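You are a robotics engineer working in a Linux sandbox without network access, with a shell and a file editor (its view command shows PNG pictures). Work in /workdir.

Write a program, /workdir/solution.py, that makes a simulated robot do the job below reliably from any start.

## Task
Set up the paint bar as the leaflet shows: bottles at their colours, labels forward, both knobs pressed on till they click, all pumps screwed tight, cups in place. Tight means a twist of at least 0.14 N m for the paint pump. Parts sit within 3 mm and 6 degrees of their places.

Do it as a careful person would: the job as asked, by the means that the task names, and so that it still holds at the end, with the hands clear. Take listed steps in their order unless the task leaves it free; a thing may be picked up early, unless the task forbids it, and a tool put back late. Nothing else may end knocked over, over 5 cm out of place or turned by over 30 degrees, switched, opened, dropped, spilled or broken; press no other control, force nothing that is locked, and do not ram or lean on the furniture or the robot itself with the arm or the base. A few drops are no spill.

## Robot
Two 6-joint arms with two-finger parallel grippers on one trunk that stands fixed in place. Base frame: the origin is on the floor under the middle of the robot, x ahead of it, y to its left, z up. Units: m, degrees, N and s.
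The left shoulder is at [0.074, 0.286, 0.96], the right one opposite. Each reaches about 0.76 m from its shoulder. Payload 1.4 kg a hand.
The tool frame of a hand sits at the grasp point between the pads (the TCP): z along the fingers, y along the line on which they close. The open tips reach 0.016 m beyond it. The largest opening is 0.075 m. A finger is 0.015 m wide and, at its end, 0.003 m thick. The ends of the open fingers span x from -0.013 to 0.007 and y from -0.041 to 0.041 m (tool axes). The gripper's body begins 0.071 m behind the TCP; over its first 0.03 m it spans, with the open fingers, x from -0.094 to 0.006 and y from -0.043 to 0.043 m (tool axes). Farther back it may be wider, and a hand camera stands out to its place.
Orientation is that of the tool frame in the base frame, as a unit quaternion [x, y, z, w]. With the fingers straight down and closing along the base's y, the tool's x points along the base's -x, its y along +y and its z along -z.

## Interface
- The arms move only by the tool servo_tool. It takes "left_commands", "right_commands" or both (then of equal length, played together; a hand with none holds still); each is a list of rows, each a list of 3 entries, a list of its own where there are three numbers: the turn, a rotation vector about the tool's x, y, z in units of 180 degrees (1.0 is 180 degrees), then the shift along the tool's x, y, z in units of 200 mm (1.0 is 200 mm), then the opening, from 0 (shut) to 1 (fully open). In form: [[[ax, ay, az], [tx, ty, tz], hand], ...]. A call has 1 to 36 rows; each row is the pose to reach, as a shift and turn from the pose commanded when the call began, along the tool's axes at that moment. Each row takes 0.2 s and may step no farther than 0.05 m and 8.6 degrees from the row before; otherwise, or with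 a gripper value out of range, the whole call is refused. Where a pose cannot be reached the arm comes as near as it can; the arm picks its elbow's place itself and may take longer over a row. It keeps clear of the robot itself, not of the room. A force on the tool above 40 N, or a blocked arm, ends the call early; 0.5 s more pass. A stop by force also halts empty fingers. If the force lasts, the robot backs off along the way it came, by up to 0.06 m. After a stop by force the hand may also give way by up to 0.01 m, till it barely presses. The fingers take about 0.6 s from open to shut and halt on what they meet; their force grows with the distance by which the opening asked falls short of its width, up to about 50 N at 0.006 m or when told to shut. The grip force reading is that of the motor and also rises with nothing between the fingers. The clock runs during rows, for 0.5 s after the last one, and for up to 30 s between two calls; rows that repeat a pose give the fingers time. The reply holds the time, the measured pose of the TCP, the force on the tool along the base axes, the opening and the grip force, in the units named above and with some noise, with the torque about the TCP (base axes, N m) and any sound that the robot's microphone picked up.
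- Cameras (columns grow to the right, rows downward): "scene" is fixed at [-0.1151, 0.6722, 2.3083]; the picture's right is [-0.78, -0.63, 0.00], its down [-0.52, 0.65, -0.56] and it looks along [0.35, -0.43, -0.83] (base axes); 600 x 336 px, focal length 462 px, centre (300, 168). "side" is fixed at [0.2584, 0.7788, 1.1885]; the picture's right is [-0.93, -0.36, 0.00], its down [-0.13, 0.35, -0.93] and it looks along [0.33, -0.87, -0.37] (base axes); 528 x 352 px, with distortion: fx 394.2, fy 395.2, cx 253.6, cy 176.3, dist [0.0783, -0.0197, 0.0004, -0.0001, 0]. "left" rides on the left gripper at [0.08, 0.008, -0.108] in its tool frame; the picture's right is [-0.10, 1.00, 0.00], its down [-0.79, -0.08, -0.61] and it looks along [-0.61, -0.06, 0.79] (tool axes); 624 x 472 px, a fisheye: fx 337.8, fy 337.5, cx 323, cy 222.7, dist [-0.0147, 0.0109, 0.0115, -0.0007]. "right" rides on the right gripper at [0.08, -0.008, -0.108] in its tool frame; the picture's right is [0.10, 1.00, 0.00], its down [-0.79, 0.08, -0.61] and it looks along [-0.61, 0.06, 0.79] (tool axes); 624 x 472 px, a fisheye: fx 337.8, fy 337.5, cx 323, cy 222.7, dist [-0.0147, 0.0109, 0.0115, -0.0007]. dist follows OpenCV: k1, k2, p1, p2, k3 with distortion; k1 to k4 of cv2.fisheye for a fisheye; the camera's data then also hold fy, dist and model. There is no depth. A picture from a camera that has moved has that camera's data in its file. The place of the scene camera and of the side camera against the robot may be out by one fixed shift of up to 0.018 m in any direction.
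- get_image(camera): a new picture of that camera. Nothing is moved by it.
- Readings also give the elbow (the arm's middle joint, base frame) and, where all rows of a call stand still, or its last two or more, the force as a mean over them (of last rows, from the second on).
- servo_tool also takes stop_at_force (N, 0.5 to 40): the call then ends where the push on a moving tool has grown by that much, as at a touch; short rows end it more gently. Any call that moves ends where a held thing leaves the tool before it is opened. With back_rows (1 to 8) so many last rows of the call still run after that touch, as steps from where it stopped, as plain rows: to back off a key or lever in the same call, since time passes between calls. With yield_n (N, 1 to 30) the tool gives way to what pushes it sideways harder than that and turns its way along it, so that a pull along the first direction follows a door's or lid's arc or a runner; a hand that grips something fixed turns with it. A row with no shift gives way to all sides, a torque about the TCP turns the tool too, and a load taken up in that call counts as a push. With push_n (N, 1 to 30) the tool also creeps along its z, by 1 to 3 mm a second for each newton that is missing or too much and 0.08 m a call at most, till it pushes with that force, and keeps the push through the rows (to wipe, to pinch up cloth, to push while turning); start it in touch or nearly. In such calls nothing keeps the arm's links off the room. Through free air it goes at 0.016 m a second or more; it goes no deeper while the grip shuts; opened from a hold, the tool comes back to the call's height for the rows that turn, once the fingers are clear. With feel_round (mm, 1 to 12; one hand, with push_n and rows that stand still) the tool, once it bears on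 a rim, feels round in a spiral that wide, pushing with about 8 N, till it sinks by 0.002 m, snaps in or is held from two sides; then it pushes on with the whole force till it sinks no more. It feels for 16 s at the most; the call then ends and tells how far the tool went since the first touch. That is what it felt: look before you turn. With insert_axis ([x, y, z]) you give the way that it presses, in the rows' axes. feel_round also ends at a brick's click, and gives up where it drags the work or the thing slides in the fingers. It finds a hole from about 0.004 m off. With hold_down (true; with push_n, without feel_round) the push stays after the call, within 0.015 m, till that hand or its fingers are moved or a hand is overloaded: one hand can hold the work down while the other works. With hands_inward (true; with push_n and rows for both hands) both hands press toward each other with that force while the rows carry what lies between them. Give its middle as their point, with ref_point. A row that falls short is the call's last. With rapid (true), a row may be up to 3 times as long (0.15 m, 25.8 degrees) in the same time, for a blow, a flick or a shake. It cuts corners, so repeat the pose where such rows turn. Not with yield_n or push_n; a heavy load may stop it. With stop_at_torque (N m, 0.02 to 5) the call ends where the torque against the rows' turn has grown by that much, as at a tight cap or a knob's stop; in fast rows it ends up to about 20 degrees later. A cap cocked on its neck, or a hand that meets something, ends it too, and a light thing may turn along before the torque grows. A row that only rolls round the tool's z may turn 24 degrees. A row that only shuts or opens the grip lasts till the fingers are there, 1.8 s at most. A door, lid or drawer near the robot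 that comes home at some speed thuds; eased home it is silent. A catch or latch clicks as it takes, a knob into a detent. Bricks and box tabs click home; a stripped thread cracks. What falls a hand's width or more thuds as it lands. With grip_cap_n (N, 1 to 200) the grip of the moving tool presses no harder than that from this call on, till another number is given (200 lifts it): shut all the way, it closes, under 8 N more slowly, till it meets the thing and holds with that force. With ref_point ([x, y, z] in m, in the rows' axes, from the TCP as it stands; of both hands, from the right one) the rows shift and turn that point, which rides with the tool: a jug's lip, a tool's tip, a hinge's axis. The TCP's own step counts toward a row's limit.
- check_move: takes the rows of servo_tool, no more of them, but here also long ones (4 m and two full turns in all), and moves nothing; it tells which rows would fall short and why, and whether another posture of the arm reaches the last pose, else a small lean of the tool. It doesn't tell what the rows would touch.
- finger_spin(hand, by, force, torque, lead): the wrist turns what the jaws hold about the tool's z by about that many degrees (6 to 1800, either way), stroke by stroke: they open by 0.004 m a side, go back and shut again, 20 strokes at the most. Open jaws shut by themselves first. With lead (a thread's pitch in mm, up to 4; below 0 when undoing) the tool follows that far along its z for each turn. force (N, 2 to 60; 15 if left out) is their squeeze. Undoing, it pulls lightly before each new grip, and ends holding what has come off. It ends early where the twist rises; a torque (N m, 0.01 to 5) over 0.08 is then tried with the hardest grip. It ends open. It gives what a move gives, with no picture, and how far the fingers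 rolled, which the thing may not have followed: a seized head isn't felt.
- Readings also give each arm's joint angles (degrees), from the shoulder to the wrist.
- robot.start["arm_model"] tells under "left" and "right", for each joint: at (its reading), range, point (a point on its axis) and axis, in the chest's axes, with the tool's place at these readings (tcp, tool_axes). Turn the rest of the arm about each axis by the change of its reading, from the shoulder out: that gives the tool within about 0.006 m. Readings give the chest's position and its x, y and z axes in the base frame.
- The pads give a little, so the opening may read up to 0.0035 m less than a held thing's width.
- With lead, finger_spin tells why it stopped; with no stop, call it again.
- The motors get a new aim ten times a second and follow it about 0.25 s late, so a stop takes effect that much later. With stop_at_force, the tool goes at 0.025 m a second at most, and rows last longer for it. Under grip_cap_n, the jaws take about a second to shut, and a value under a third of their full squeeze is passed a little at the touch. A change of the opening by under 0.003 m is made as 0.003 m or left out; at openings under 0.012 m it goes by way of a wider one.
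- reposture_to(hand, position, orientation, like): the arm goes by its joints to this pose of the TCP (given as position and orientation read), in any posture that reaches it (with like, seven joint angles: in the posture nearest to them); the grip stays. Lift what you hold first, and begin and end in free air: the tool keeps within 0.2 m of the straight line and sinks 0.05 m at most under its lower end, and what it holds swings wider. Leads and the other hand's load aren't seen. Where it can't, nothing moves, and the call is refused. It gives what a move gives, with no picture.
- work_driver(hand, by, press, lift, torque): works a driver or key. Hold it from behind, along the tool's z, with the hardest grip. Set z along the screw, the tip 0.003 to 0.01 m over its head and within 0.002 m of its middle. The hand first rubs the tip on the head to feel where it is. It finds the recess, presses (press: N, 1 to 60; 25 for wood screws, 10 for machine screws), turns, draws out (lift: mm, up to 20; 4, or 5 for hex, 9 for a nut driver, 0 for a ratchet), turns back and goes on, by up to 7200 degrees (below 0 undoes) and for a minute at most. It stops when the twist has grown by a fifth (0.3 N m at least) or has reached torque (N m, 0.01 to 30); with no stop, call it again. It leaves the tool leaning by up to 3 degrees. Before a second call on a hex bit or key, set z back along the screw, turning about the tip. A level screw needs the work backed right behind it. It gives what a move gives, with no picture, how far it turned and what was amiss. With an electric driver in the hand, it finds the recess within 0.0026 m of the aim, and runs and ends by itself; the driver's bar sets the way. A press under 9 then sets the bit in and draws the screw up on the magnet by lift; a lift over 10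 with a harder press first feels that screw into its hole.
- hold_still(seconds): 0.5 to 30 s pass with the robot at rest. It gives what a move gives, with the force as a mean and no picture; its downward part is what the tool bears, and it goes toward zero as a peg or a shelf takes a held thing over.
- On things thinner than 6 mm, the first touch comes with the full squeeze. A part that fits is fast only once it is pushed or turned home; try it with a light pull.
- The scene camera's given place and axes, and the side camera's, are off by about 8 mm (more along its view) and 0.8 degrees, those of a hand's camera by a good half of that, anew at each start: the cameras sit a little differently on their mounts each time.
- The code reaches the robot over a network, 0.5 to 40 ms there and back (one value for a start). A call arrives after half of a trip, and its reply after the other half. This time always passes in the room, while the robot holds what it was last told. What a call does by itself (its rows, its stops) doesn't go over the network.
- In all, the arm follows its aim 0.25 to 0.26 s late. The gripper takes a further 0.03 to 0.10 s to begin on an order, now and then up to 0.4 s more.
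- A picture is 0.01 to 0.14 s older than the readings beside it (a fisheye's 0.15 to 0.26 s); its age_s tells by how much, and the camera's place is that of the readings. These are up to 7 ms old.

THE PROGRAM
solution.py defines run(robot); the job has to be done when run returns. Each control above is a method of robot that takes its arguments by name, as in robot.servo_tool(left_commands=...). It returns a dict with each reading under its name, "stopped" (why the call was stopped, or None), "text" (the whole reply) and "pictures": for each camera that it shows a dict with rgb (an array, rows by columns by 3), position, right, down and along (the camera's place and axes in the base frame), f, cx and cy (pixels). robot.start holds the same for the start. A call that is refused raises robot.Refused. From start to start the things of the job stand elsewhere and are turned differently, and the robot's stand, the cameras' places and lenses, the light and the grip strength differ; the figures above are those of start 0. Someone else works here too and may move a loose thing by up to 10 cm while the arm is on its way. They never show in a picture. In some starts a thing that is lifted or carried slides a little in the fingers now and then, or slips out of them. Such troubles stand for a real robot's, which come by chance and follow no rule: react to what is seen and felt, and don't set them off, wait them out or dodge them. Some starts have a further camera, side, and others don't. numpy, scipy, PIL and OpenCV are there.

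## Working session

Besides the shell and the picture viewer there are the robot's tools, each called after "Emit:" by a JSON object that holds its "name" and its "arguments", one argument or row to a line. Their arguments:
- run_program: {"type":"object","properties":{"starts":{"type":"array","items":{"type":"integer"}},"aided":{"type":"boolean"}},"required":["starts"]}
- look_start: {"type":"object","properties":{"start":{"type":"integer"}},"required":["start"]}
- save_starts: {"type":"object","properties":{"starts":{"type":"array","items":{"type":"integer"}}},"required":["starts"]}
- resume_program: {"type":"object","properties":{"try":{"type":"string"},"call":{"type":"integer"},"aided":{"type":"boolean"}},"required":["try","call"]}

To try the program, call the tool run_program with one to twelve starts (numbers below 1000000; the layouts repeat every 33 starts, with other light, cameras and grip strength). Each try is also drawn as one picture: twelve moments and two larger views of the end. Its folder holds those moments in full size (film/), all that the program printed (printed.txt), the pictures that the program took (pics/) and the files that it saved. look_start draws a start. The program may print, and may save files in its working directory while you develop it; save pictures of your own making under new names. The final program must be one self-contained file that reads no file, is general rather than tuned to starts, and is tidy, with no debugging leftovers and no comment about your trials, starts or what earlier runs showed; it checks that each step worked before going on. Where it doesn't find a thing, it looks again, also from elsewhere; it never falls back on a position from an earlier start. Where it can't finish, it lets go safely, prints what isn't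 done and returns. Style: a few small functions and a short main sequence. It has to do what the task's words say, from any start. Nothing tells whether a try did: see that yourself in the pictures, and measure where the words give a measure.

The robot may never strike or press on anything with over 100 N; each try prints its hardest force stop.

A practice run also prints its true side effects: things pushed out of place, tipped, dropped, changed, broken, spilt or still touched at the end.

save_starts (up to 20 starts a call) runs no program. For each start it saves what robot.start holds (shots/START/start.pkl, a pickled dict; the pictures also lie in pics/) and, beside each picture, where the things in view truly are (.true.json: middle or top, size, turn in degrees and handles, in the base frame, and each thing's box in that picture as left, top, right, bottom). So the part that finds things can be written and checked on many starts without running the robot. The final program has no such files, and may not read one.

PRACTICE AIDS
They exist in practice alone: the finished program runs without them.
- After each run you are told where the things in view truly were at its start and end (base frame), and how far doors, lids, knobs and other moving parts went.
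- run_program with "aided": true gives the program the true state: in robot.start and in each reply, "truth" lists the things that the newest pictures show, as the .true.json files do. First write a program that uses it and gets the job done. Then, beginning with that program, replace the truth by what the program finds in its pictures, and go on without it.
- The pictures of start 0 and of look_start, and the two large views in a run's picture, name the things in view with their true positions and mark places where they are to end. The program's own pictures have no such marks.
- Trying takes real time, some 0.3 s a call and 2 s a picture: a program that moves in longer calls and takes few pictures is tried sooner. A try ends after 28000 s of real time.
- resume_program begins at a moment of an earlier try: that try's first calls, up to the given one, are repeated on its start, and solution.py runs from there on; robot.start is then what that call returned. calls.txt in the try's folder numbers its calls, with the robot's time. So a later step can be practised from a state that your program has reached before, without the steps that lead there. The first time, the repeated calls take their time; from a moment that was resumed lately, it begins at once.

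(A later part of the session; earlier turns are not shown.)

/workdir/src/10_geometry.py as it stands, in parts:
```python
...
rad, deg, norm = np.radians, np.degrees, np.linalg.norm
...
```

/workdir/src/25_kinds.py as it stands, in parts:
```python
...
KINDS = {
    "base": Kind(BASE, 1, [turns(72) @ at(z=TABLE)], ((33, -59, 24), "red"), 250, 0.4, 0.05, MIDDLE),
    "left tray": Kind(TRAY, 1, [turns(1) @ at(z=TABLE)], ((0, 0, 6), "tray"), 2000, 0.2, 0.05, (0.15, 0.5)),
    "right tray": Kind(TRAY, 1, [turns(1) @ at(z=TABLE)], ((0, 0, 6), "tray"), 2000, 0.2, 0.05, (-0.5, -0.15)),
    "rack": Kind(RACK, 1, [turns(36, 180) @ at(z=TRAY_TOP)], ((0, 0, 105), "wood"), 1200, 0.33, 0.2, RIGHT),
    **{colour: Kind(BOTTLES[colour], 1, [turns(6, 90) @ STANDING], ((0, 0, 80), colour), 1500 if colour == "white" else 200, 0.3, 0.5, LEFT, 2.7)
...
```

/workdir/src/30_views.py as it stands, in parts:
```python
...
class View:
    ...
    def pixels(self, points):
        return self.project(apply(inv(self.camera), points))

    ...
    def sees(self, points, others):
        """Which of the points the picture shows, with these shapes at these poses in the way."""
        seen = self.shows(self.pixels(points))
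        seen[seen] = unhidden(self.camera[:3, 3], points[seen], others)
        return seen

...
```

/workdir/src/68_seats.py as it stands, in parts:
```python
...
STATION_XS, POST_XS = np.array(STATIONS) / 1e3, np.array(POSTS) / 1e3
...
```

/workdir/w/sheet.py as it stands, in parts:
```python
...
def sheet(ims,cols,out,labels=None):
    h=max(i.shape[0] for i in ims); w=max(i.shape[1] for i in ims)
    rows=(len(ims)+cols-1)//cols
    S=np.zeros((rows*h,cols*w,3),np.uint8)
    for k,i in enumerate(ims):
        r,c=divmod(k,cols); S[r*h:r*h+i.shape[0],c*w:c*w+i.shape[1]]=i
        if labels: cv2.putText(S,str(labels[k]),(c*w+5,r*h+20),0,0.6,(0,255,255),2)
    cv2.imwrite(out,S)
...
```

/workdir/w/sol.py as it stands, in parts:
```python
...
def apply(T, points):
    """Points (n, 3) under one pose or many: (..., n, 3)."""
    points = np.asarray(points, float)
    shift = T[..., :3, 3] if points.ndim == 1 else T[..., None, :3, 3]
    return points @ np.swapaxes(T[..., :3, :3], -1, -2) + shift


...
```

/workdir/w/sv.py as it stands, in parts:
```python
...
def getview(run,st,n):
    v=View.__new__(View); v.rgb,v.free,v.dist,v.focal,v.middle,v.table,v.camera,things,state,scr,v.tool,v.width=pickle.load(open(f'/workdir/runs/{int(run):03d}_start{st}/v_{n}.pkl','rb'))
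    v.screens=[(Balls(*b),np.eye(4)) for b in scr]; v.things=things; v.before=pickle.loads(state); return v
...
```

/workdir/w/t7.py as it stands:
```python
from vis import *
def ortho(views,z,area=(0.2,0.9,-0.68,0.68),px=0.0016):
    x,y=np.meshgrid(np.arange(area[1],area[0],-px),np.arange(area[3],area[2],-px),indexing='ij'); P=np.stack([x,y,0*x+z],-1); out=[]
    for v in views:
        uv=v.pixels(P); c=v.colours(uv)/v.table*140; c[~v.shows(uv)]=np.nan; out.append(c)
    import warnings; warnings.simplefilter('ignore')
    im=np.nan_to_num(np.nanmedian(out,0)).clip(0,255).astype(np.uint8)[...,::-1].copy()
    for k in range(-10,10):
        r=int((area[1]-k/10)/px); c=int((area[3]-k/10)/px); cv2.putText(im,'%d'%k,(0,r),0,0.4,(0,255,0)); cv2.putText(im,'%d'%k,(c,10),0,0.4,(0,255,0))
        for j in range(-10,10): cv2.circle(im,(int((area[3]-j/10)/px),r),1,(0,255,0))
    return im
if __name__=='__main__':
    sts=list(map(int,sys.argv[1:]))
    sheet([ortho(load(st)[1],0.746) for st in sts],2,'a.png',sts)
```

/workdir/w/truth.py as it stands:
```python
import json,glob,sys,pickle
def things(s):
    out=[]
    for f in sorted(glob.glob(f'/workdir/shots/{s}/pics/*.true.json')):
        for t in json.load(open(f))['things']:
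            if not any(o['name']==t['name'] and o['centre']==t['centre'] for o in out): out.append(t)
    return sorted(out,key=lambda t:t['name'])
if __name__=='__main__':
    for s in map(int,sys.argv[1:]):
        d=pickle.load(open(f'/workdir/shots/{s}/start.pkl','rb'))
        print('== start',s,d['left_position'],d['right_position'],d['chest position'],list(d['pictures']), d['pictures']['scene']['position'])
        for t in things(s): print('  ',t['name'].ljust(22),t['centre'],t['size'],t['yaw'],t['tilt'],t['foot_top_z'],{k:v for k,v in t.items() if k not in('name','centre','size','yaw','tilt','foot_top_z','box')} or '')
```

```bash
cd /workdir; cat w/h.py w/e1.py w/build.py w/dry.py w/sv.py w/vis.py w/lg.sh w/all11.sh
```

```text
# ---- dev harness
import os, pickle, time, sys, traceback
np.set_printoptions(suppress=True, linewidth=170, precision=1)
for _v in list(globals().values()):
    if isinstance(_v, type) and _v.__module__ == '<run_path>': _v.__module__ = 'sol'
START = int(os.getcwd().split('start')[-1].split('_')[0])
class Spy:
    def __init__(s, robot, n=0): s.r, s.start, s.n, s.t, s.truth, s.f = robot, robot.start, n, robot.start.get('t', 0), robot.start.get('truth', []), open('log.txt', 'w')
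    def __getattr__(s, name):
        def call(**k):
            r = getattr(s.r, name)(**k); s.n += 1; s.t = r.get('t', s.t); s.last = r
            if r.get('truth'): s.truth = r['truth']
            side = 'left' if 'left_commands' in k or k.get('hand') == 'left' else 'right'
            if name == 'get_image': s.f.write(f"{s.n} pic {k['camera']}\n")
            else:
                extra = ' '.join(l for l in r['text'].split('\n') if l and not l.startswith(('left', 'right', 'chest', 't:', 'truth', '{', ' ', 'stopped')))[:400]
                s.f.write(f"{s.n} t={s.t:.1f} {name[:6]} {side[0]} rows={len(k.get(side + '_commands', []))} {({a: b for a, b in k.items() if 'commands' not in a}) or ''} p={1e3 * np.array(r[side + '_position'])} F={r[side + '_contact_force']} M={r[side + '_ft_torque']} w={1e3 * r[side + '_width']:.1f} {(r.get('stopped') or '')[:70]} {extra}\n")
            s.f.flush(); return r
        return call
def say(*a):
    print(*a); SPY.f.write('## ' + ' '.join(map(str, a)) + '\n')
def note(*a): SPY.f.write('#  ' + ' '.join(map(str, a)) + '\n')
def save(world, tag):
    for a in world.arms: a.robot = None
    pickle.dump((world, SPY.n), open(f'ck_{tag}.pkl', 'wb'))
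    for a in world.arms: a.robot = SPY
    say(f'[{tag}] call {SPY.n} t={SPY.t:.0f} cpu={time.process_time():.0f}')
def begin(robot):
    """A fresh world, or the one saved at the moment that is resumed (named in /workdir/w/resume.txt)."""
    global SPY
    if robot.start.get('t', 0) < 1:
        SPY = Spy(robot); return World(SPY)
    class U(pickle.Unpickler):
        def find_class(s, m, n): return globals()[n] if n in globals() and not m.startswith(('numpy', 'scipy')) else super().find_class(m, n)
    world, n = U(open(dict(l.split() for l in open('/workdir/w/resume.txt'))[str(START)], 'rb')).load(); SPY = Spy(robot, n)
    for a in world.arms: a.robot = SPY
    for t in world.things: t.kind = KINDS[t.name]; t.shape = t.kind.shape
    return world
def true_of(world, thing):
    """The truth entry nearest to a thing, and the belief's error against the base (mm, base axes)."""
    B = [t for t in SPY.truth if 'base' in t['name']]
    m = [t for t in SPY.truth if thing.name in t['name'] and (thing.name != 'cup' or 'rail' not in t['name'])]
    if not B or not m: return None
    TB = at(*B[0]['centre'][:2], B[0]['foot_top_z'][0], rad(B[0]['yaw'])); mine = apply(inv(world.base.pose), thing.middle)
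    t = min(m, key=lambda t: norm(apply(inv(TB), np.array(t['centre'])) - mine)); c = apply(inv(TB), np.array(t['centre']))
    return f"{thing.name} true {1e3 * c} yaw {wrap(t['yaw'] - B[0]['yaw'], 360):.0f} tilt {t['tilt']} z {t['foot_top_z']} | mine {1e3 * mine} yaw {deg(heading(inv(world.base.pose) @ thing.pose)):.1f} tilt {deg(lean(thing.pose)):.1f}"
_match, _look, FOUND = World.match, World.look, []
def _m(self, view, thing):
    before = thing.pose; f = _match(self, view, thing); FOUND.append((thing, f, before)); return f
def _l(self, arm, *things):
    FOUND.clear(); state = pickle.dumps([(t.name, t.pose, self.belief.doubt(t.slope(t.pose[:3, 3]) - arm.camera.slope(t.pose[:3, 3]))) for t in self.things]); r = _look(self, arm, *things); v = self.views[-1]
    pickle.dump((v.rgb, v.free, v.dist, v.focal, v.middle, v.table, v.camera, [(t.name, t.pose) for t in self.things], state, [(b.centres, b.radii) for b, _ in v.screens], arm.pose, arm.width), open(f'v_{SPY.n}.pkl', 'wb'))
    note('look', SPY.n, arm.side[0], ' '.join('%s %.2f/%d%s(%.0f)' % (t.name[:3], f.support, f.count, '' if t.proved_by(f) else '!', 1e3 * norm(gap(b, f.pose)[3:])) for t, f, b in FOUND if f.count and (t in things or t.missed)))
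    return r
World.match, World.look = _m, _l
_follow = Arm.follow
def _f(self, path, *a, **k):
    r = _follow(self, path, *a, **k); T = forward(self.side, path[-1]); g = gap(T, forward(self.side, self.joints.q))
    SPY.f.seek(SPY.f.tell() - 1); SPY.f.write(f" err={1e3 * g[3:]} {deg(norm(g[:3])):.1f} trim={deg(self.trim)} {'P%.1f' % k['press'] if 'press' in k else ''}\n"); return r
Arm.follow = _f
def fetch(world, thing, seats, lift):
    for _ in range(3):
        if len(thing.doubtful_faces) or thing.name in ('knob', 'pump'): examine(world, thing)
        plan, final = plan_move(world, thing, world.base.pose @ seats, lift)
        if not plan.arm: raise Trouble('no plan')
        say(thing.name, 'plan', plan.arm.side, '%.1f' % plan.cost, final, 'tilt %.0f' % deg(np.arccos(-(plan.place @ plan.grip['pose'])[2, 2])), 'signs', thing.signs[:4])
        place = inv(world.base.pose) @ plan.place
        take(world, plan, thing); note('width', plan.arm.width)
        if final: return plan, place
        set_down(world, plan.arm, plan.place, plan.grip['opening'])

def run(robot):
    world = begin(robot)
    try:
        survey(world); save(world, 'survey')
        say('missing', [(n, k.number - len(world.named(n))) for n, k in KINDS.items() if len(world.named(n)) < k.number])
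        place_base(world); save(world, 'base'); say('base', 1e3 * world.base.pose[:3, 3], '%.1f' % deg(heading(world.base.pose)))
        for colour in COLOURS:
            thing, seat = world.named(colour)[0], SEATS[colour][0]
            plan, place = fetch(world, thing, seat.poses, seat.depth + 0.012); arm = plan.arm
            travel(world, arm, arm.joints.solve(over(world, arm, place, seat.depth + 0.012)))
            watch(world, arm, apply(thing.pose, thing.shape.skin)); n = SPY.n
            peck(world, arm, place, seat.depth, (0, 0, 0)); say('in after', SPY.n - n, 'calls')
            arm.glide(over(world, arm, place, 0.003), 0.005, press=-arm.pull); arm.glide(over(world, arm, place, -0.002), 0.005, press=1)
            world.look(world.other(arm), world.base, thing); note('down', true_of(world, thing))
            let_go(world, arm, plan.grip['opening'], world.base)
            world.look(world.other(arm), world.base, thing); say(true_of(world, thing)[:60]); save(world, colour)
    except Trouble as e: say('TROUBLE', e); save(world, 'trouble')
import glob
def source(upto='99'): return ''.join(open(f).read() for f in sorted(glob.glob('/workdir/src/*.py')) if f.split('/')[-1][:2]<=upto)
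if __name__=='__main__':
    import sys
    s=source()
    if sys.argv[1]!='final': s='''__name__ = 'sol'
import sys
class _M:
    def __getattr__(s, n):
        if n not in globals(): raise AttributeError(n)
        return globals()[n]
sys.modules['sol'] = _M()
'''+s+open('/workdir/w/h.py').read()+open(sys.argv[1]).read()
    compile(s,'solution.py','exec'); open('/workdir/solution.py','w').write(s)
# kinematic dry run, no pictures
from t12 import *
class Dry:
    def __init__(s,W): s.W=W; s.t=0; s.n=0; s.st={a.side:[forward(a.side,a.joints.q),a.width] for a in W.arms}; s.width=None
    def reply(s):
        r={'stopped':None}
        for k,(T,w) in s.st.items(): r.update({k+'_position':T[:3,3],k+'_orientation':Rotation.from_matrix(T[:3,:3]).as_quat(),k+'_width':w,k+'_contact_force':[0,0,0]})
        return r
    def servo_tool(s,**k):
        for side in SIDES:
            if rows:=k.get(side+'_commands'):
                assert len(rows)<=36; P=np.array([np.eye(4)]+[pose(Rotation.from_rotvec(np.pi*np.array(r[0])).as_matrix(),0.2*np.array(r[1])) for r in rows]); g=gap(P[:-1],P[1:])
                assert norm(g[:,:3],axis=1).max()<rad(8.6) and norm(g[:,3:],axis=1).max()<0.05,(deg(norm(g[:,:3],axis=1).max()),norm(g[:,3:],axis=1).max())
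                s.st[side]=[s.st[side][0]@P[-1],rows[-1][2]*WIDEST or s.width]; s.t+=0.5+0.2*len(rows); s.n+=1
        return s.reply()
def dry(st):
    W,V=get(st); R=Dry(W)
    for a in W.arms: a.robot=R; a.order,a.slack,a.trim,a.pull=a.joints.q,np.zeros(6),np.zeros(6),0
    for t in W.things: t.kind=KINDS[t.name]; t.shape=t.kind.shape
    import vis; vis.STIFFNESS=vis.STIFFNESS*1e3; vis.SLACK=vis.SLACK*1e-3
    def look(arm,*things):
        R.t+=0.7
        for t in things:
            if t.name in FACES: t.signs=np.eye(len(t.signs))[0]*2
        return list(things)
    W.look=look; return W,R
_reach=reach_for
def reach_for(world,plan,thing): plan.arm.robot.width=plan.grip['width']; _reach(world,plan,thing)
if __name__=='__main__':
    for st in map(int,sys.argv[1:]):
        W,R=dry(st); t=time.time(); b=W.base.pose
        try: place_base(W)
        except Trouble as e: print(e)
        print(st,b[:2,3],'%.0f'%deg(heading(b)),'->',W.base.pose[:2,3],'%.0f'%deg(heading(W.base.pose)),'sim %.0f s, %d calls, cpu %.0f'%(R.t,R.n,time.time()-t),flush=True)
# sv.py run start calls... : overlay of belief on looks ; call:name crops round a thing
from vis import *
def getview(run,st,n):
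    v=View.__new__(View); v.rgb,v.free,v.dist,v.focal,v.middle,v.table,v.camera,things,state,scr,v.tool,v.width=pickle.load(open(f'/workdir/runs/{int(run):03d}_start{st}/v_{n}.pkl','rb'))
    v.screens=[(Balls(*b),np.eye(4)) for b in scr]; v.things=things; v.before=pickle.loads(state); return v
def show(v,name=None,scale=1.5,half=80):
    S=[(KINDS[n].shape,T) for n,T in v.things if 'tray' not in n and n!='leaflet']
    if name: scale=450/(2*half)
    im=draw(v,[(s,T,(0,255,0)) for s,T in S],scale,S+v.screens)
    if name:
        c=min((apply(T,KINDS[n].shape.centre) for n,T in v.things if n==name),key=lambda p:norm(v.pixels(p)-(312,200))+300*norm(p-v.camera[:3,3])); c=(v.pixels(c)*scale).astype(int); h=225
        im=cv2.copyMakeBorder(im,h,h,h,h,0); c=np.clip(c,0,[im.shape[1]-2*h,im.shape[0]-2*h]); im=im[c[1]:c[1]+2*h,c[0]:c[0]+2*h]
    return im
if __name__=='__main__':
    ims=[]; run,st=sys.argv[1:3]; labels=[]
    for a in sys.argv[3:]:
        if '/' in a: run,st=a.split('/'); continue
        n,*r=a.split(':'); ims.append(show(getview(run,st,n),r[0] if r else None,1.1,int(r[1]) if len(r)>1 else 80)); labels.append(f'{st}.{n}')
    sheet(ims,3 if ims[0].shape[1]==450 else 2,'/workdir/w/a.png',labels)
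import sys,pickle,os
os.environ.setdefault('OMP_NUM_THREADS','1')
sys.path.insert(0,'/workdir/w')
import build; exec(build.source())
from sheet import sheet
np.set_printoptions(suppress=True,linewidth=170,precision=2)
def picpose(p): return pose(np.array([p['right'],p['down'],p['along']]).T,p['position'])
def toolpose(r,s): return pose(Rotation.from_quat(r[s+'_orientation']).as_matrix(),r[s+'_position'])
def draw(view,items,scale=2,others=(),im=None):
    if im is None: im=cv2.resize(view.rgb[...,::-1],None,fx=scale,fy=scale,interpolation=cv2.INTER_CUBIC)
    for shape,T,col in items:
        px,n,pa,_=view.outline(shape,T,[o for o in others if o[1] is not T])
        for p,d in zip(px,n):
            t=d[::-1]*[1,-1]*1.2; a,b=(((p+k*t+0.5)*scale-0.5)*16 for k in(1,-1))
            cv2.line(im,tuple(a.astype(int).tolist()),tuple(b.astype(int).tolist()),col,1,cv2.LINE_AA,4)
    return im
def tablecolour(rgb):
    x=rgb.reshape(-1,3)[::7].astype(float)+1; c=np.log(x); a=c[:,0]-c[:,1]; b=c[:,2]-c[:,1]
    g=np.log(rgb[395:465,260:360].reshape(-1,3).mean(0)+1); a0,b0=g[0]-g[1],g[2]-g[1]
    m=(abs(a-a0+0.11)<0.06)&(abs(b-b0+0.03)<0.08)&(x[:,1]>70)
    return np.median(x[m],0)
def truepose(t):
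    n=t['name']; y=rad(t['yaw']); c=t['centre']
    if 'base' in n: return BASE,at(c[0],c[1],0.74,y)
    if 'bottle' in n and t['tilt']==0: return BOTTLES[n.split()[0]],at(c[0],c[1],c[2]-0.068,y)
    if 'rail' in n: return RAIL,at(c[0],c[1],c[2]-0.008,y)
    if 'plate' in n: return PLATE,at(c[0],c[1],c[2]-0.004,y)
    if 'cup' in n: return CUP,at(c[0],c[1],c[2]-0.016,y)
def skew(v): return np.cross(np.eye(3),v)
def camdoubt(v,T,a=0.05,d=0.012):
    G=np.eye(6); G[3:,:3]=-skew(T[:3,3]-v.camera[:3,3]); return G@np.diag([a]*3+[d]*3)**2@G.T+np.diag([0.01]*3+[0.002]*3)**2
def mkview(l):
    s=l['cam']; v=View(l['pic'],l['r'][s+'_width'],inv(toolpose(l['r'],s))@picpose(l['pic'])); v.camera=picpose(l['pic']); v.table=tablecolour(v.rgb); return v
def refine(make,p0,obs,fixed=(),it=4,sig=2.0,prior=None):
    """obs: list of [view,T,others]; shape parameters (mm) with every view's pose free"""
    names=[k for k in p0 if k not in fixed]; p=dict(p0)
    for _ in range(it):
        S=make(**p); A=np.eye(len(names))/sig**2; b=np.array([p0[k]-p[k] for k in names])/sig**2; rs=[]
        Ss=[make(**{**p,k:p[k]+1e-3}) for k in names]
        for o in obs:
            v,T,oth=o; D=np.diag(prior or [0.01]*3+[0.002]*3)**2; f=fit(v,S,T,D,oth); o[1]=T=f.pose
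            px,n,pa,J=v.outline(S,T,oth)
            if len(px)<20: continue
            off,m=v.edges_near(px,n,pa,3); w=m*np.exp(-off**2/2/0.9**2); k=w.argmax(1); r=off[np.arange(len(k)),k]; w=w.max(1)
            Q=[]
            for S2 in Ss:
                p2=v.outline(S2,T,oth)[0]
                if len(p2)!=len(px): break
                Q.append(((p2-px)*n).sum(1)/1e-3)
            else:
                Q=np.array(Q).T; N=np.linalg.inv(J.T*w@J+np.linalg.inv(D)); Qp=Q-J@N@(J.T*w@Q); A+=Q.T*w@Qp; b+=Qp.T@(w*r); rs.append((w@r**2,w.sum(),len(w)))
        d=np.linalg.solve(A,b)
        for k,x in zip(names,d): p[k]+=x
    rs=np.sum(rs,0); print('rms %.2f support %.2f'%(np.sqrt(rs[0]/rs[1]),rs[1]/rs[2]),' '.join('%s=%.2f(%.2f)'%(k,p[k],e) for k,e in zip(names,np.sqrt(np.diag(np.linalg.inv(A))))))
    return p
def joints(side,a):
    a=rad(a); s=-SIDES[side]; return np.array([s*a[0],a[1],a[3],a[4],s*(a[5]-np.pi/2),s*a[6]])
def gravity(side,q,load=0):
    A,P,T=chain(side,q); tau=np.zeros((len(q),6))
    for j,m,c in [(1,1.4,(P[:,1]+P[:,2])/2),(2,1.0,(P[:,2]+P[:,3])/2),(3,.45,(P[:,3]+P[:,4])/2),(4,.35,P[:,4]),(5,.75,(T@[-.04,0,-.1,1])[:,:3]),(5,load,T[:,:3,3])]:
        tau[:,:j+1]+=(np.cross(c[:,None]-P,[0,0,-9.8*m])*A).sum(2)[:,:j+1]
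    return tau
def load(st,run='007'):
    import truth
    S=pickle.load(open(f'/workdir/shots/{st}/start.pkl','rb')); L=pickle.load(open(f'/workdir/runs/{run}_start{st}/log.pkl','rb')); C=pickle.load(open('/workdir/w/cams7.pkl','rb'))[st]
    views=[]
    for l,(c,tab,ok) in zip(L,C):
        v=mkview(l); v.read=v.camera; v.camera=c; v.table=tab; v.ok=ok; v.side=l['cam']; views.append(v)
    return S,views,[x for x in map(truepose,truth.things(st)) if x]

class U(pickle.Unpickler):
    def find_class(s,m,n): return globals()[n] if m in('sol','vis') else super().find_class(m,n)
def ck(run,st,tag):
    W,n=U(open(f'/workdir/runs/{int(run):03d}_start{st}/ck_{tag}.pkl','rb')).load()
    for t in W.things: t.kind=KINDS[t.name]; t.shape=t.kind.shape
    return W
#!/bin/bash
# lg.sh run start from to
awk -v a=$3 -v b=$4 '{if ($1+0>0) n=$1+0; if (n>=a && n<=b) print}' /workdir/runs/$(printf %03d $1)_start$2/log.txt | grep -v "rows=1  p" | grep -v " pic " | sed "s/servo_ //; s/left joints allow.*//; s/right joints allow.*//; s/ M=\[[^]]*\]/${M:+&}/; s/stop_at_force/saf/; s/  */ /g" | cut -c1-${W:-190}
(python t11.py 0 1 3 8 > /tmp/o1 2>&1 &  python t11.py 13 19 22 27 > /tmp/o2 2>&1; wait); cat /tmp/o1 /tmp/o2
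```

View /workdir/start0/pics/000_scene.png

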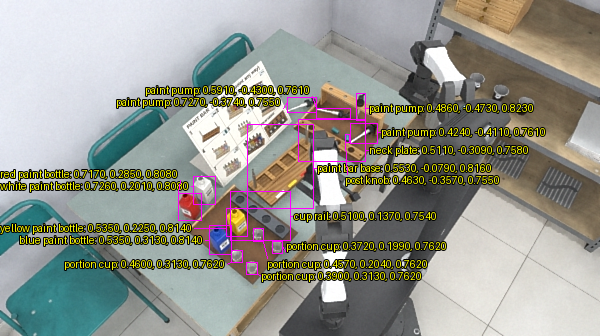

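```bash
cd /workdir; ls runs/013_start*; ls runs; cat w/t12.py w/t11.py w/t20.py w/t21.py; python w/truth.py 0
```

```text
runs/013_start0:
calls.txt
ck_base.pkl
ck_survey.pkl
ck_trouble.pkl
ck_white.pkl
film
film.png
log.txt
pics
printed.txt
solution.py
v_101.pkl
v_106.pkl
v_113.pkl
v_115.pkl
v_142.pkl
v_144.pkl
v_153.pkl
v_157.pkl
v_164.pkl
v_168.pkl
v_174.pkl
v_182.pkl
v_184.pkl
v_207.pkl
v_209.pkl
v_236.pkl
v_238.pkl
v_241.pkl
v_243.pkl
v_271.pkl
v_273.pkl
v_55.pkl
v_59.pkl
v_69.pkl
v_76.pkl
v_79.pkl
v_85.pkl
v_89.pkl
v_97.pkl

runs/013_start13:
calls.txt
ck_base.pkl
ck_red.pkl
ck_survey.pkl
ck_trouble.pkl
ck_white.pkl
ck_yellow.pkl
film
film.png
log.txt
pics
printed.txt
solution.py
v_106.pkl
v_110.pkl
v_114.pkl
v_119.pkl
v_126.pkl
v_128.pkl
v_137.pkl
v_141.pkl
v_146.pkl
v_150.pkl
v_154.pkl
v_158.pkl
v_163.pkl
v_172.pkl
v_174.pkl
v_178.pkl
v_180.pkl
v_195.pkl
v_199.pkl
v_205.pkl
v_209.pkl
v_215.pkl
v_220.pkl
v_229.pkl
v_233.pkl
v_239.pkl
v_246.pkl
v_248.pkl
v_257.pkl
v_261.pkl
v_268.pkl
v_272.pkl
v_278.pkl
v_54.pkl
v_57.pkl
v_68.pkl
v_75.pkl
v_78.pkl
v_87.pkl
v_94.pkl
v_97.pkl

runs/013_start22:
calls.txt
ck_base.pkl
ck_survey.pkl
ck_trouble.pkl
ck_white.pkl
ck_yellow.pkl
film
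film.png
log.txt
pics
printed.txt
solution.py
v_100.pkl
v_104.pkl
v_106.pkl
v_133.pkl
v_137.pkl
v_144.pkl
v_147.pkl
v_152.pkl
v_156.pkl
v_164.pkl
v_168.pkl
v_174.pkl
v_182.pkl
v_184.pkl
v_187.pkl
v_189.pkl
v_212.pkl
v_216.pkl
v_223.pkl
v_226.pkl
v_231.pkl
v_239.pkl
v_241.pkl
v_264.pkl
v_266.pkl
v_290.pkl
v_292.pkl
v_315.pkl
v_317.pkl
v_55.pkl
v_59.pkl
v_68.pkl
v_75.pkl
v_79.pkl
v_85.pkl
v_93.pkl
v_95.pkl
v_98.pkl
003_start0
004_start0
004_start13
004_start2
005_start0
006_start0
006_start13
006_start2
007_start0
007_start1
007_start13
007_start19
007_start22
007_start27
007_start3
007_start8
008_start0
008_start1
008_start2
009_start0
009_start13
009_start22
009_start27
010_start0
010_start13
010_start22
011_start0
011_start13
011_start22
012_start13
012_start22
013_start0
013_start13
013_start22
from t11 import *
def get(st): return pickle.load(open(f'/tmp/world{st}.pkl','rb'))
def crop(v,items,p,half=45,scale=4,others=()):
    im=draw(v,items,scale,others); c=(v.pixels(p)*scale).astype(int); h=half*scale
    im=cv2.copyMakeBorder(im,h,h,h,h,0); c=np.clip(c,0,[im.shape[1]-2*h,im.shape[0]-2*h]); return im[c[1]:c[1]+2*h,c[0]:c[0]+2*h]
if __name__=='__main__':
  for st in (0,8,19,27):
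    W,V=get(st); TT=truth.things(st); B=[truepose(t)[1] for t in TT if 'base' in t['name']][0]; G=B@inv(W.base.pose)
    print(st,'gauge',gap(B,W.base.pose)*[57,57,57,1e3,1e3,1e3])
    for th in W.named(*COLOURS,'plate','rail'):
        t=[t for t in TT if th.name in t['name']][0]; print('  ',th.name,1e3*(apply(G,th.middle)-t['centre']),'sd',1e3*np.sqrt(np.diag(W.belief.doubt(th.slope(th.middle)-W.base.slope(th.middle))))[3:],'lean %.1f'%deg(lean(th.pose)))
  W,V=get(27); ims=[]
  for n in ('red','yellow'):
    th=W.named(n)[0]
    for v in W.best_views(V,th.shape,th.pose,W.solids(th,*W.arms),4): ims.append(crop(v,[(th.shape,th.pose,(0,255,0))],th.middle,55,4,W.solids(*W.arms,th)))
  sheet(ims,4,'a.png')
from vis import *
import truth,time
class Fake:
    def __init__(s,st,run='007'):
        s.start=pickle.load(open(f'/workdir/shots/{st}/start.pkl','rb')); s.L=pickle.load(open(f'/workdir/runs/{run}_start{st}/log.pkl','rb')); s.k=0
    def servo_tool(s,**k): return s.L[s.k]['r']
    def get_image(s,camera): s.k+=1; return {'pictures':{camera:s.L[s.k-1]['pic']}}
def make(st):
    R=Fake(st); W=World(R); views=[]
    for l in R.L:
        for a in W.arms: a.read(l['r'])
        views.append(W.snap(W.arms[l['cam']=='right']))
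    W.find_all(views); return W,views
def report(W,st):
    TT=truth.things(st); B=[truepose(t)[1] for t in TT if 'base' in t['name']][0]; G=B@inv(W.base.pose); out=[]
    for th in W.things:
        c=apply(G,th.middle); m=[t for t in TT if th.name in t['name'] and (th.name!='cup' or 'rail' not in t['name'])]
        if m:
            t=min(m,key=lambda t:norm(c-t['centre'])); d=1e3*(c-t['centre']); out.append('%s %.0f'%(th.name,norm(d))+(' (%d/%d)'%(deg(lean(th.pose)),t['tilt']) if th.name in('pump','knob','cup') and abs(deg(lean(th.pose))-t['tilt'])>3 else ''))
    print(st,', '.join(out),'edge %.3f'%W.edge,'MISSING',[(n,k.number-len(W.named(n))) for n,k in KINDS.items() if len(W.named(n))<k.number])
if __name__=='__main__':
    for st in map(int,sys.argv[1:]):
        t=time.time(); W,V=make(st); report(W,st); print('   %.0fs'%(time.time()-t),flush=True)
        for a in W.arms: a.robot=None
        pickle.dump((W,V),open(f'/tmp/world{st}.pkl','wb'))
from t12 import *
def park(a):
    s=SIDES[a.side]; az=rad(40*s); a.joints.stand_at(inverse(a.side,tool_pose(shoulder(a.side)+[.27*np.cos(az),.27*np.sin(az),.07],az,rad(8))))
def desc(p):
    T=p.place@p.grip['pose']; return '%s%.1f/t%d'%(p.arm.side[0],p.cost,deg(np.arccos(-T[2,2])))
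for st in (0,1,3,8,13,19,22,27):
    W,V=get(st); [park(a) for a in W.arms]; print(st,{k:len(v) for k,v in GRIPS.items()}) if st==0 else 0
    y=np.mean([t.pose[1,3] for t in W.named('left tray','right tray')]); W.base.put(None,at(max(W.edge+0.085,float(sys.argv[1])),y,TABLE,-np.pi/2),spread(1,1)); out=[]; t0=time.time()
    for name in (*COLOURS,'plate','knob','pump','rail','cup'):
        seats=list(SEATS[name]); todo=W.named(name)
        for seat in seats:
            for k in range(3):
                P=[(plan_move(W,th,W.base.pose@seat.poses,seat.depth+0.012),th) for th in todo[:1]]; (p,fin),th=P[0]
                if not p.arm: out.append(name+' NONE'); break
                out.append(name[:2]+(':' if fin else '>')+desc(p)); th.put(None,p.place,spread(1,1))
                if fin: break
            todo.remove(th)
    print(st,'%.0fs'%(time.time()-t0),' '.join(out),flush=True)
from t12 import *
from t7 import ortho
def park(a):
    s=SIDES[a.side]; az=rad(40*s); a.joints.stand_at(inverse(a.side,tool_pose(shoulder(a.side)+[.27*np.cos(az),.27*np.sin(az),.07],az,rad(8))))
def top(W,area=(0.2,0.85,-0.65,0.05),px=0.0015,extra=()):
    im=np.full((int((area[1]-area[0])/px),int((area[3]-area[2])/px),3),255,np.uint8); P=lambda p:np.c_[(area[3]-p[:,1])/px,(area[1]-p[:,0])/px].astype(np.int32)
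    for th in W.things:
        for s in th.shape.bulk: cv2.polylines(im,[cv2.convexHull(P(apply(th.pose,np.r_[s.ring(s.z0),s.ring(s.z1)])))],True,{'rack':(0,120,200),'pump':(0,0,0),'knob':(160,160,0)}.get(th.name,(180,180,180)),1,cv2.LINE_AA)
    for p,t in extra: cv2.putText(im,t,tuple(P(p[None])[0].tolist()),0,0.45,(0,0,255),1,cv2.LINE_AA)
    return im
if __name__=='__main__':
  ims=[]
  for st in (0,1,3,8,13,19,22,27):
    W,V=get(st); [park(a) for a in W.arms]; W.things.remove(W.named('plate')[0]); a=W.arms[1]; ex=[]
    y=np.mean([t.pose[1,3] for t in W.named('left tray','right tray')]); W.base.put(None,at(max(W.edge+0.085,.4),y,TABLE,-np.pi/2),spread(1,1))
    for th in W.named('knob','pump'):
        G=GRIPS[th.name]; c=rate(W,a,th,th.pose[None],G,pick_lift(th))[0]; ex.append((th.pose[:3,3],'%d/%d z%d'%(np.isfinite(c[G['final']]).sum(),np.isfinite(c).sum(),1e3*(th.pose[2,3]-W.floor(th.pose[:3,3])))))
    ims.append(top(W,(0.2,0.85,y-0.58,y-0.1),0.0013,ex))
  sheet(ims,4,'a.png',(0,1,3,8,13,19,22,27))
== start 0 [0.2717, 0.0352, 1.0011] [0.2239, -0.5015, 0.9987] [0.0, -0.0, 0.9601] ['scene', 'right', 'left', 'side'] [-0.1151  0.6722  2.3083]
   blue paint bottle      [0.535, 0.313, 0.814] [0.048, 0.048, 0.136] -96.0 0 [0.746, 0.882] 
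   cup rail               [0.51, 0.137, 0.754] [0.26, 0.046, 0.016] 0.0 0 [0.746, 0.762] 
   neck plate             [0.511, -0.309, 0.758] [0.306, 0.042, 0.008] 2.0 0 [0.754, 0.762] 
   paint bar base         [0.553, -0.079, 0.816] [0.312, 0.134, 0.152] -95.0 0 [0.74, 0.891] 
   paint pump             [0.424, -0.411, 0.761] [0.033, 0.044, 0.143] -14.0 90 [0.739, 0.782] 
   paint pump             [0.486, -0.473, 0.823] [0.033, 0.044, 0.143] 2.0 0 [0.752, 0.895] 
   paint pump             [0.591, -0.43, 0.761] [0.033, 0.044, 0.143] -67.0 90 [0.739, 0.782] 
   paint pump             [0.727, -0.374, 0.755] [0.033, 0.044, 0.143] -25.0 90 [0.733, 0.776] 
   portion cup            [0.46, 0.313, 0.762] [0.038, 0.038, 0.032] -90.0 0 [0.746, 0.778] 
   portion cup            [0.457, 0.204, 0.762] [0.038, 0.038, 0.032] 136.0 0 [0.746, 0.778] 
   portion cup            [0.39, 0.313, 0.762] [0.038, 0.038, 0.032] -90.0 0 [0.746, 0.778] 
   portion cup            [0.372, 0.199, 0.762] [0.038, 0.038, 0.032] 154.0 0 [0.746, 0.778] 
   post knob              [0.463, -0.357, 0.755] [0.019, 0.019, 0.03] 37.0 90 [0.742, 0.767] 
   red paint bottle       [0.717, 0.285, 0.808] [0.048, 0.048, 0.136] -167.0 0 [0.74, 0.876] 
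   white paint bottle     [0.726, 0.201, 0.808] [0.048, 0.048, 0.136] -83.0 0 [0.74, 0.876] 
   yellow paint bottle    [0.535, 0.225, 0.814] [0.048, 0.048, 0.136] -94.0 0 [0.746, 0.882] 
```

```bash
cd /workdir/w; cat > t30.py <<'E'
from sv import *
import glob
best=[]
for f in glob.glob('/workdir/runs/013_start*/v_*.pkl')+glob.glob('/workdir/runs/011_start*/v_*.pkl'):
    run,st=f.split('/')[3].split('_start'); n=f.split('v_')[-1][:-4]
    try: v=getview(run,st,n)
    except Exception as e: continue
    B=[T for nm,T in v.things if nm=='base'][0]
    for x in POST_XS:
        p=apply(B,(x,0.031,0.145))
        if v.sees(p[None],v.screens+[(KINDS[nm].shape,T) for nm,T in v.things if nm!='base'])[0]: best.append((norm(p-v.camera[:3,3]),f,v,p))
best.sort(key=lambda b:b[0]); ims=[]
for d,f,v,p in best[:8]:
    c=v.pixels(p).astype(int); im=cv2.copyMakeBorder(v.rgb[...,::-1],40,40,40,40,0)[c[1]:c[1]+80,c[0]:c[0]+80]; ims.append(cv2.resize(im,None,fx=4,fy=4,interpolation=cv2.INTER_CUBIC)); print('%.3f'%d,f)
sheet(ims,4,'a.png')
E
python t30.py; ls /tmp/world*.pkl
```

```text
0.074 /workdir/runs/013_start0/v_273.pkl
0.075 /workdir/runs/013_start0/v_243.pkl
0.075 /workdir/runs/013_start0/v_238.pkl
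0.075 /workdir/runs/013_start0/v_209.pkl
0.076 /workdir/runs/013_start0/v_184.pkl
0.090 /workdir/runs/013_start22/v_104.pkl
0.110 /workdir/runs/013_start22/v_187.pkl
0.112 /workdir/runs/013_start22/v_182.pkl
/tmp/world0.pkl
/tmp/world1.pkl
/tmp/world13.pkl
/tmp/world19.pkl
/tmp/world22.pkl
/tmp/world27.pkl
/tmp/world3.pkl
/tmp/world8.pkl
```

View /workdir/w/a.png

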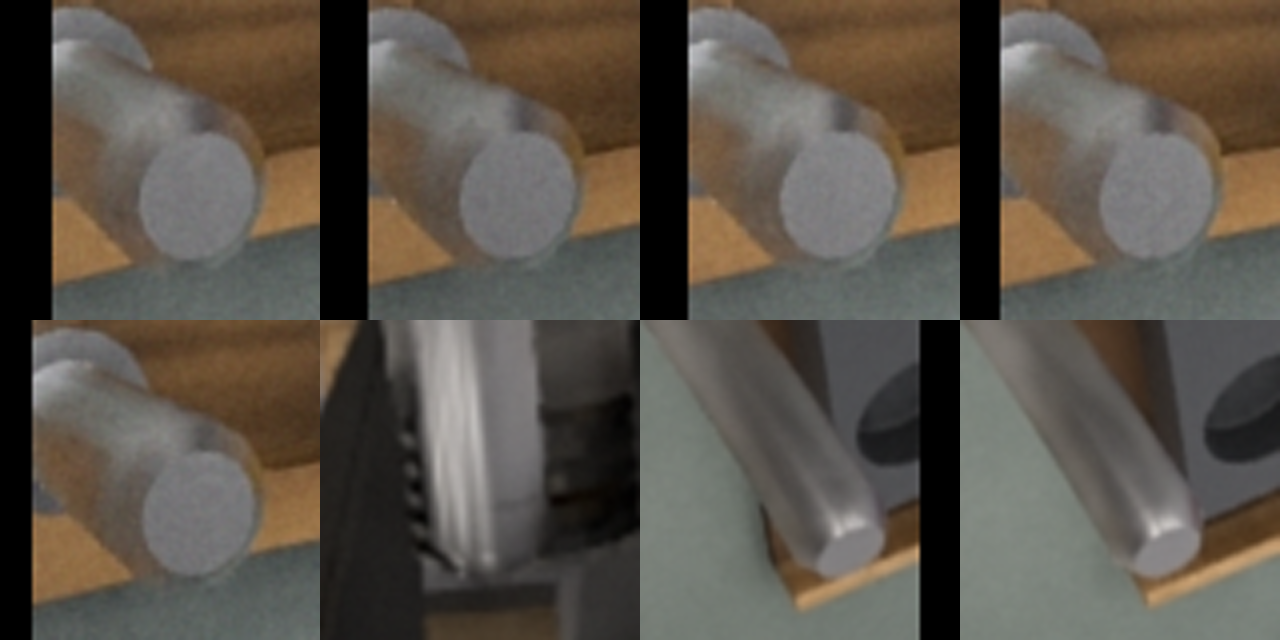

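```bash
cd /workdir/w; time python t21.py; python - <<'E'
import sys; sys.path.insert(0,'/workdir/w')
import truth, numpy as np
for st in range(33):
    T=truth.things(st); 
    print(st,' '.join('%s(%.2f,%.2f,z%d,y%d,t%d)'%(t['name'].split()[-1][:2],*t['centre'][:2],1e3*t['centre'][2]-740,t['yaw'],t['tilt']) for t in T if 'pump' in t['name'] or 'knob' in t['name'] or 'base' in t['name']))
E
```

```text
0 ba(0.55,-0.08,z76,y-95,t0) pu(0.42,-0.41,z21,y-14,t90) pu(0.49,-0.47,z83,y2,t0) pu(0.59,-0.43,z21,y-67,t90) pu(0.73,-0.37,z15,y-25,t90) kn(0.46,-0.36,z15,y37,t90)
1 ba(0.45,-0.04,z76,y-90,t0) pu(0.28,-0.38,z18,y-132,t90) pu(0.37,-0.37,z21,y-163,t90) pu(0.49,-0.35,z21,y166,t90) pu(0.64,-0.39,z9,y-7,t82) kn(0.30,-0.32,z21,y-90,t0)
2 ba(0.45,-0.08,z76,y-90,t0) pu(0.28,-0.49,z21,y94,t90) pu(0.43,-0.49,z15,y-13,t90) pu(0.47,-0.40,z21,y5,t90) pu(0.57,-0.42,z22,y-48,t90) kn(0.34,-0.38,z15,y-118,t90)
3 ba(0.56,-0.14,z76,y-176,t0) pu(0.43,-0.43,z21,y-178,t90) pu(0.55,-0.53,z9,y-79,t82) pu(0.66,-0.49,z21,y-178,t90) pu(0.74,-0.42,z17,y4,t93) kn(0.48,-0.39,z15,y-133,t90)
4 ba(0.58,0.02,z76,y-88,t0) pu(0.40,-0.39,z21,y148,t90) pu(0.50,-0.31,z21,y-3,t90) pu(0.55,-0.39,z21,y91,t90) pu(0.71,-0.34,z15,y-17,t90) kn(0.39,-0.25,z15,y-119,t90)
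5 ba(0.55,-0.05,z76,y-173,t0) pu(0.46,-0.46,z83,y0,t0) pu(0.53,-0.44,z21,y-151,t90) pu(0.64,-0.40,z21,y-11,t90) pu(0.71,-0.41,z21,y-151,t90) kn(0.42,-0.36,z15,y129,t90)
6 ba(0.51,-0.07,z76,y87,t0) pu(0.40,-0.51,z18,y-112,t90) pu(0.49,-0.46,z83,y-1,t0) pu(0.55,-0.48,z21,y91,t90) pu(0.69,-0.43,z17,y-9,t90) kn(0.34,-0.33,z9,y120,t90)
7 ba(0.42,0.25,z76,y179,t0) pu(0.31,-0.19,z15,y-91,t90) pu(0.45,-0.21,z13,y-82,t83) pu(0.50,-0.11,z21,y-107,t90) pu(0.61,-0.16,z77,y-70,t16) kn(0.38,-0.04,z15,y73,t90)
8 ba(0.49,-0.07,z76,y-174,t0) pu(0.38,-0.49,z21,y160,t90) pu(0.47,-0.47,z83,y1,t0) pu(0.57,-0.51,z21,y-105,t90) pu(0.68,-0.41,z17,y-5,t90) kn(0.38,-0.36,z15,y116,t90)
9 ba(0.56,0.02,z76,y-86,t0) pu(0.40,-0.32,z20,y-77,t90) pu(0.46,-0.40,z21,y101,t90) pu(0.62,-0.40,z21,y-124,t90) pu(0.68,-0.32,z22,y-106,t93) kn(0.41,-0.27,z21,y-90,t0)
10 ba(0.49,-0.03,z76,y46,t0) pu(0.41,-0.41,z83,y0,t0) pu(0.49,-0.43,z21,y126,t90) pu(0.52,-0.34,z20,y86,t90) pu(0.66,-0.36,z30,y-28,t106) kn(0.36,-0.33,z15,y16,t90)
11 ba(0.48,0.02,z76,y-92,t0) pu(0.34,-0.39,z21,y105,t90) pu(0.42,-0.33,z21,y-105,t90) pu(0.50,-0.36,z83,y-4,t0) pu(0.57,-0.37,z83,y-4,t0) kn(0.32,-0.24,z15,y81,t90)
12 ba(0.54,-0.03,z76,y-94,t0) pu(0.41,-0.45,z21,y120,t90) pu(0.54,-0.37,z21,y-74,t90) pu(0.60,-0.45,z21,y-172,t90) pu(0.71,-0.35,z15,y-176,t90) kn(0.41,-0.32,z21,y-90,t0)
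13 ba(0.49,0.19,z76,y155,t0) pu(0.42,-0.23,z21,y-168,t90) pu(0.48,-0.21,z83,y0,t0) pu(0.53,-0.25,z21,y123,t90) pu(0.66,-0.18,z21,y-78,t90) kn(0.40,-0.15,z15,y-88,t90)
14 ba(0.46,-0.04,z76,y40,t0) pu(0.33,-0.37,z18,y-161,t90) pu(0.39,-0.49,z9,y-94,t82) pu(0.51,-0.44,z21,y-86,t90) pu(0.62,-0.38,z27,y42,t105) kn(0.37,-0.31,z15,y-125,t90)
15 ba(0.51,-0.08,z76,y-90,t0) pu(0.31,-0.41,z21,y52,t90) pu(0.42,-0.46,z83,y2,t0) pu(0.50,-0.47,z21,y68,t90) pu(0.64,-0.42,z18,y11,t90) kn(0.39,-0.38,z15,y136,t90)
16 ba(0.44,-0.12,z76,y170,t0) pu(0.34,-0.46,z83,y-7,t0) pu(0.41,-0.49,z18,y-50,t90) pu(0.49,-0.43,z21,y-32,t90) pu(0.64,-0.43,z18,y15,t94) kn(0.33,-0.37,z15,y98,t90)
17 ba(0.53,-0.03,z76,y-97,t0) pu(0.38,-0.39,z18,y-151,t90) pu(0.48,-0.41,z83,y0,t0) pu(0.55,-0.41,z83,y0,t0) pu(0.68,-0.43,z19,y83,t96) kn(0.41,-0.32,z21,y-90,t0)
18 ba(0.44,-0.05,z76,y-160,t0) pu(0.32,-0.39,z11,y-77,t90) pu(0.43,-0.41,z83,y3,t0) pu(0.52,-0.44,z21,y-152,t90) pu(0.58,-0.33,z22,y-142,t81) kn(0.31,-0.33,z15,y-19,t90)
19 ba(0.50,-0.09,z76,y18,t0) pu(0.35,-0.55,z15,y-104,t90) pu(0.46,-0.42,z21,y70,t90) pu(0.54,-0.44,z21,y2,t90) pu(0.65,-0.45,z30,y-92,t103) kn(0.39,-0.39,z21,y-92,t0)
20 ba(0.54,-0.03,z76,y-93,t0) pu(0.41,-0.41,z83,y0,t0) pu(0.48,-0.41,z83,y0,t0) pu(0.53,-0.45,z21,y145,t90) pu(0.70,-0.39,z16,y14,t92) kn(0.36,-0.36,z15,y-56,t89)
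21 ba(0.56,0.02,z76,y-92,t0) pu(0.42,-0.41,z15,y-8,t90) pu(0.48,-0.37,z83,y2,t0) pu(0.56,-0.37,z83,y2,t0) pu(0.68,-0.32,z22,y-102,t93) kn(0.36,-0.29,z15,y-44,t90)
22 ba(0.54,-0.08,z76,y-86,t0) pu(0.39,-0.43,z18,y-158,t90) pu(0.50,-0.45,z21,y-95,t90) pu(0.57,-0.51,z21,y-107,t90) pu(0.64,-0.41,z21,y-54,t90) kn(0.41,-0.38,z21,y-92,t0)
23 ba(0.49,-0.13,z76,y0,t0) pu(0.41,-0.43,z20,y-103,t90) pu(0.48,-0.52,z21,y-127,t90) pu(0.55,-0.40,z21,y167,t90) pu(0.69,-0.45,z18,y107,t94) kn(0.36,-0.35,z15,y164,t90)
24 ba(0.55,-0.04,z76,y-88,t0) pu(0.37,-0.47,z16,y47,t90) pu(0.46,-0.39,z21,y-71,t90) pu(0.53,-0.43,z83,y-1,t0) pu(0.59,-0.35,z18,y125,t82) kn(0.44,-0.33,z15,y-97,t90)
25 ba(0.55,0.02,z76,y-88,t0) pu(0.40,-0.41,z18,y-91,t90) pu(0.48,-0.36,z83,y0,t0) pu(0.55,-0.36,z83,y0,t0) pu(0.64,-0.31,z21,y179,t90) kn(0.45,-0.29,z15,y-133,t90)
26 ba(0.56,-0.09,z76,y-90,t0) pu(0.37,-0.41,z21,y72,t90) pu(0.44,-0.49,z18,y-73,t90) pu(0.55,-0.40,z21,y54,t90) pu(0.69,-0.46,z21,y-39,t94) kn(0.37,-0.36,z15,y-94,t90)
27 ba(0.54,0.07,z76,y-86,t0) pu(0.51,-0.41,z17,y-113,t90) pu(0.49,-0.36,z18,y-93,t90) pu(0.53,-0.27,z21,y-78,t90) pu(0.63,-0.25,z21,y-132,t90) kn(0.45,-0.19,z15,y59,t90)
28 ba(0.51,-0.08,z76,y178,t0) pu(0.41,-0.41,z83,y0,t0) pu(0.48,-0.41,z83,y0,t0) pu(0.59,-0.38,z21,y112,t90) pu(0.71,-0.40,z15,y180,t90) kn(0.37,-0.33,z15,y-177,t90)
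29 ba(0.52,-0.11,z76,y169,t0) pu(0.39,-0.49,z21,y100,t90) pu(0.48,-0.46,z83,y0,t0) pu(0.55,-0.42,z21,y-45,t90) pu(0.73,-0.45,z15,y-22,t90) kn(0.42,-0.36,z15,y112,t90)
30 ba(0.58,0.07,z76,y-89,t0) pu(0.39,-0.26,z21,y85,t90) pu(0.44,-0.36,z13,y-77,t83) pu(0.62,-0.34,z15,y-12,t90) pu(0.67,-0.26,z21,y-126,t91) kn(0.41,-0.22,z21,y-90,t0)
31 ba(0.54,-0.03,z76,y-87,t0) pu(0.38,-0.41,z83,y-3,t0) pu(0.46,-0.42,z83,y-3,t0) pu(0.53,-0.42,z83,y-3,t0) pu(0.61,-0.36,z20,y-177,t81) kn(0.43,-0.32,z15,y91,t90)
32 ba(0.45,-0.09,z76,y-162,t0) pu(0.32,-0.49,z14,y19,t90) pu(0.50,-0.50,z21,y-121,t90) pu(0.51,-0.40,z21,y24,t90) pu(0.65,-0.47,z18,y8,t90) kn(0.38,-0.37,z15,y94,t90)
real	0m4.281s
user	0m4.064s
sys	0m0.188s
```

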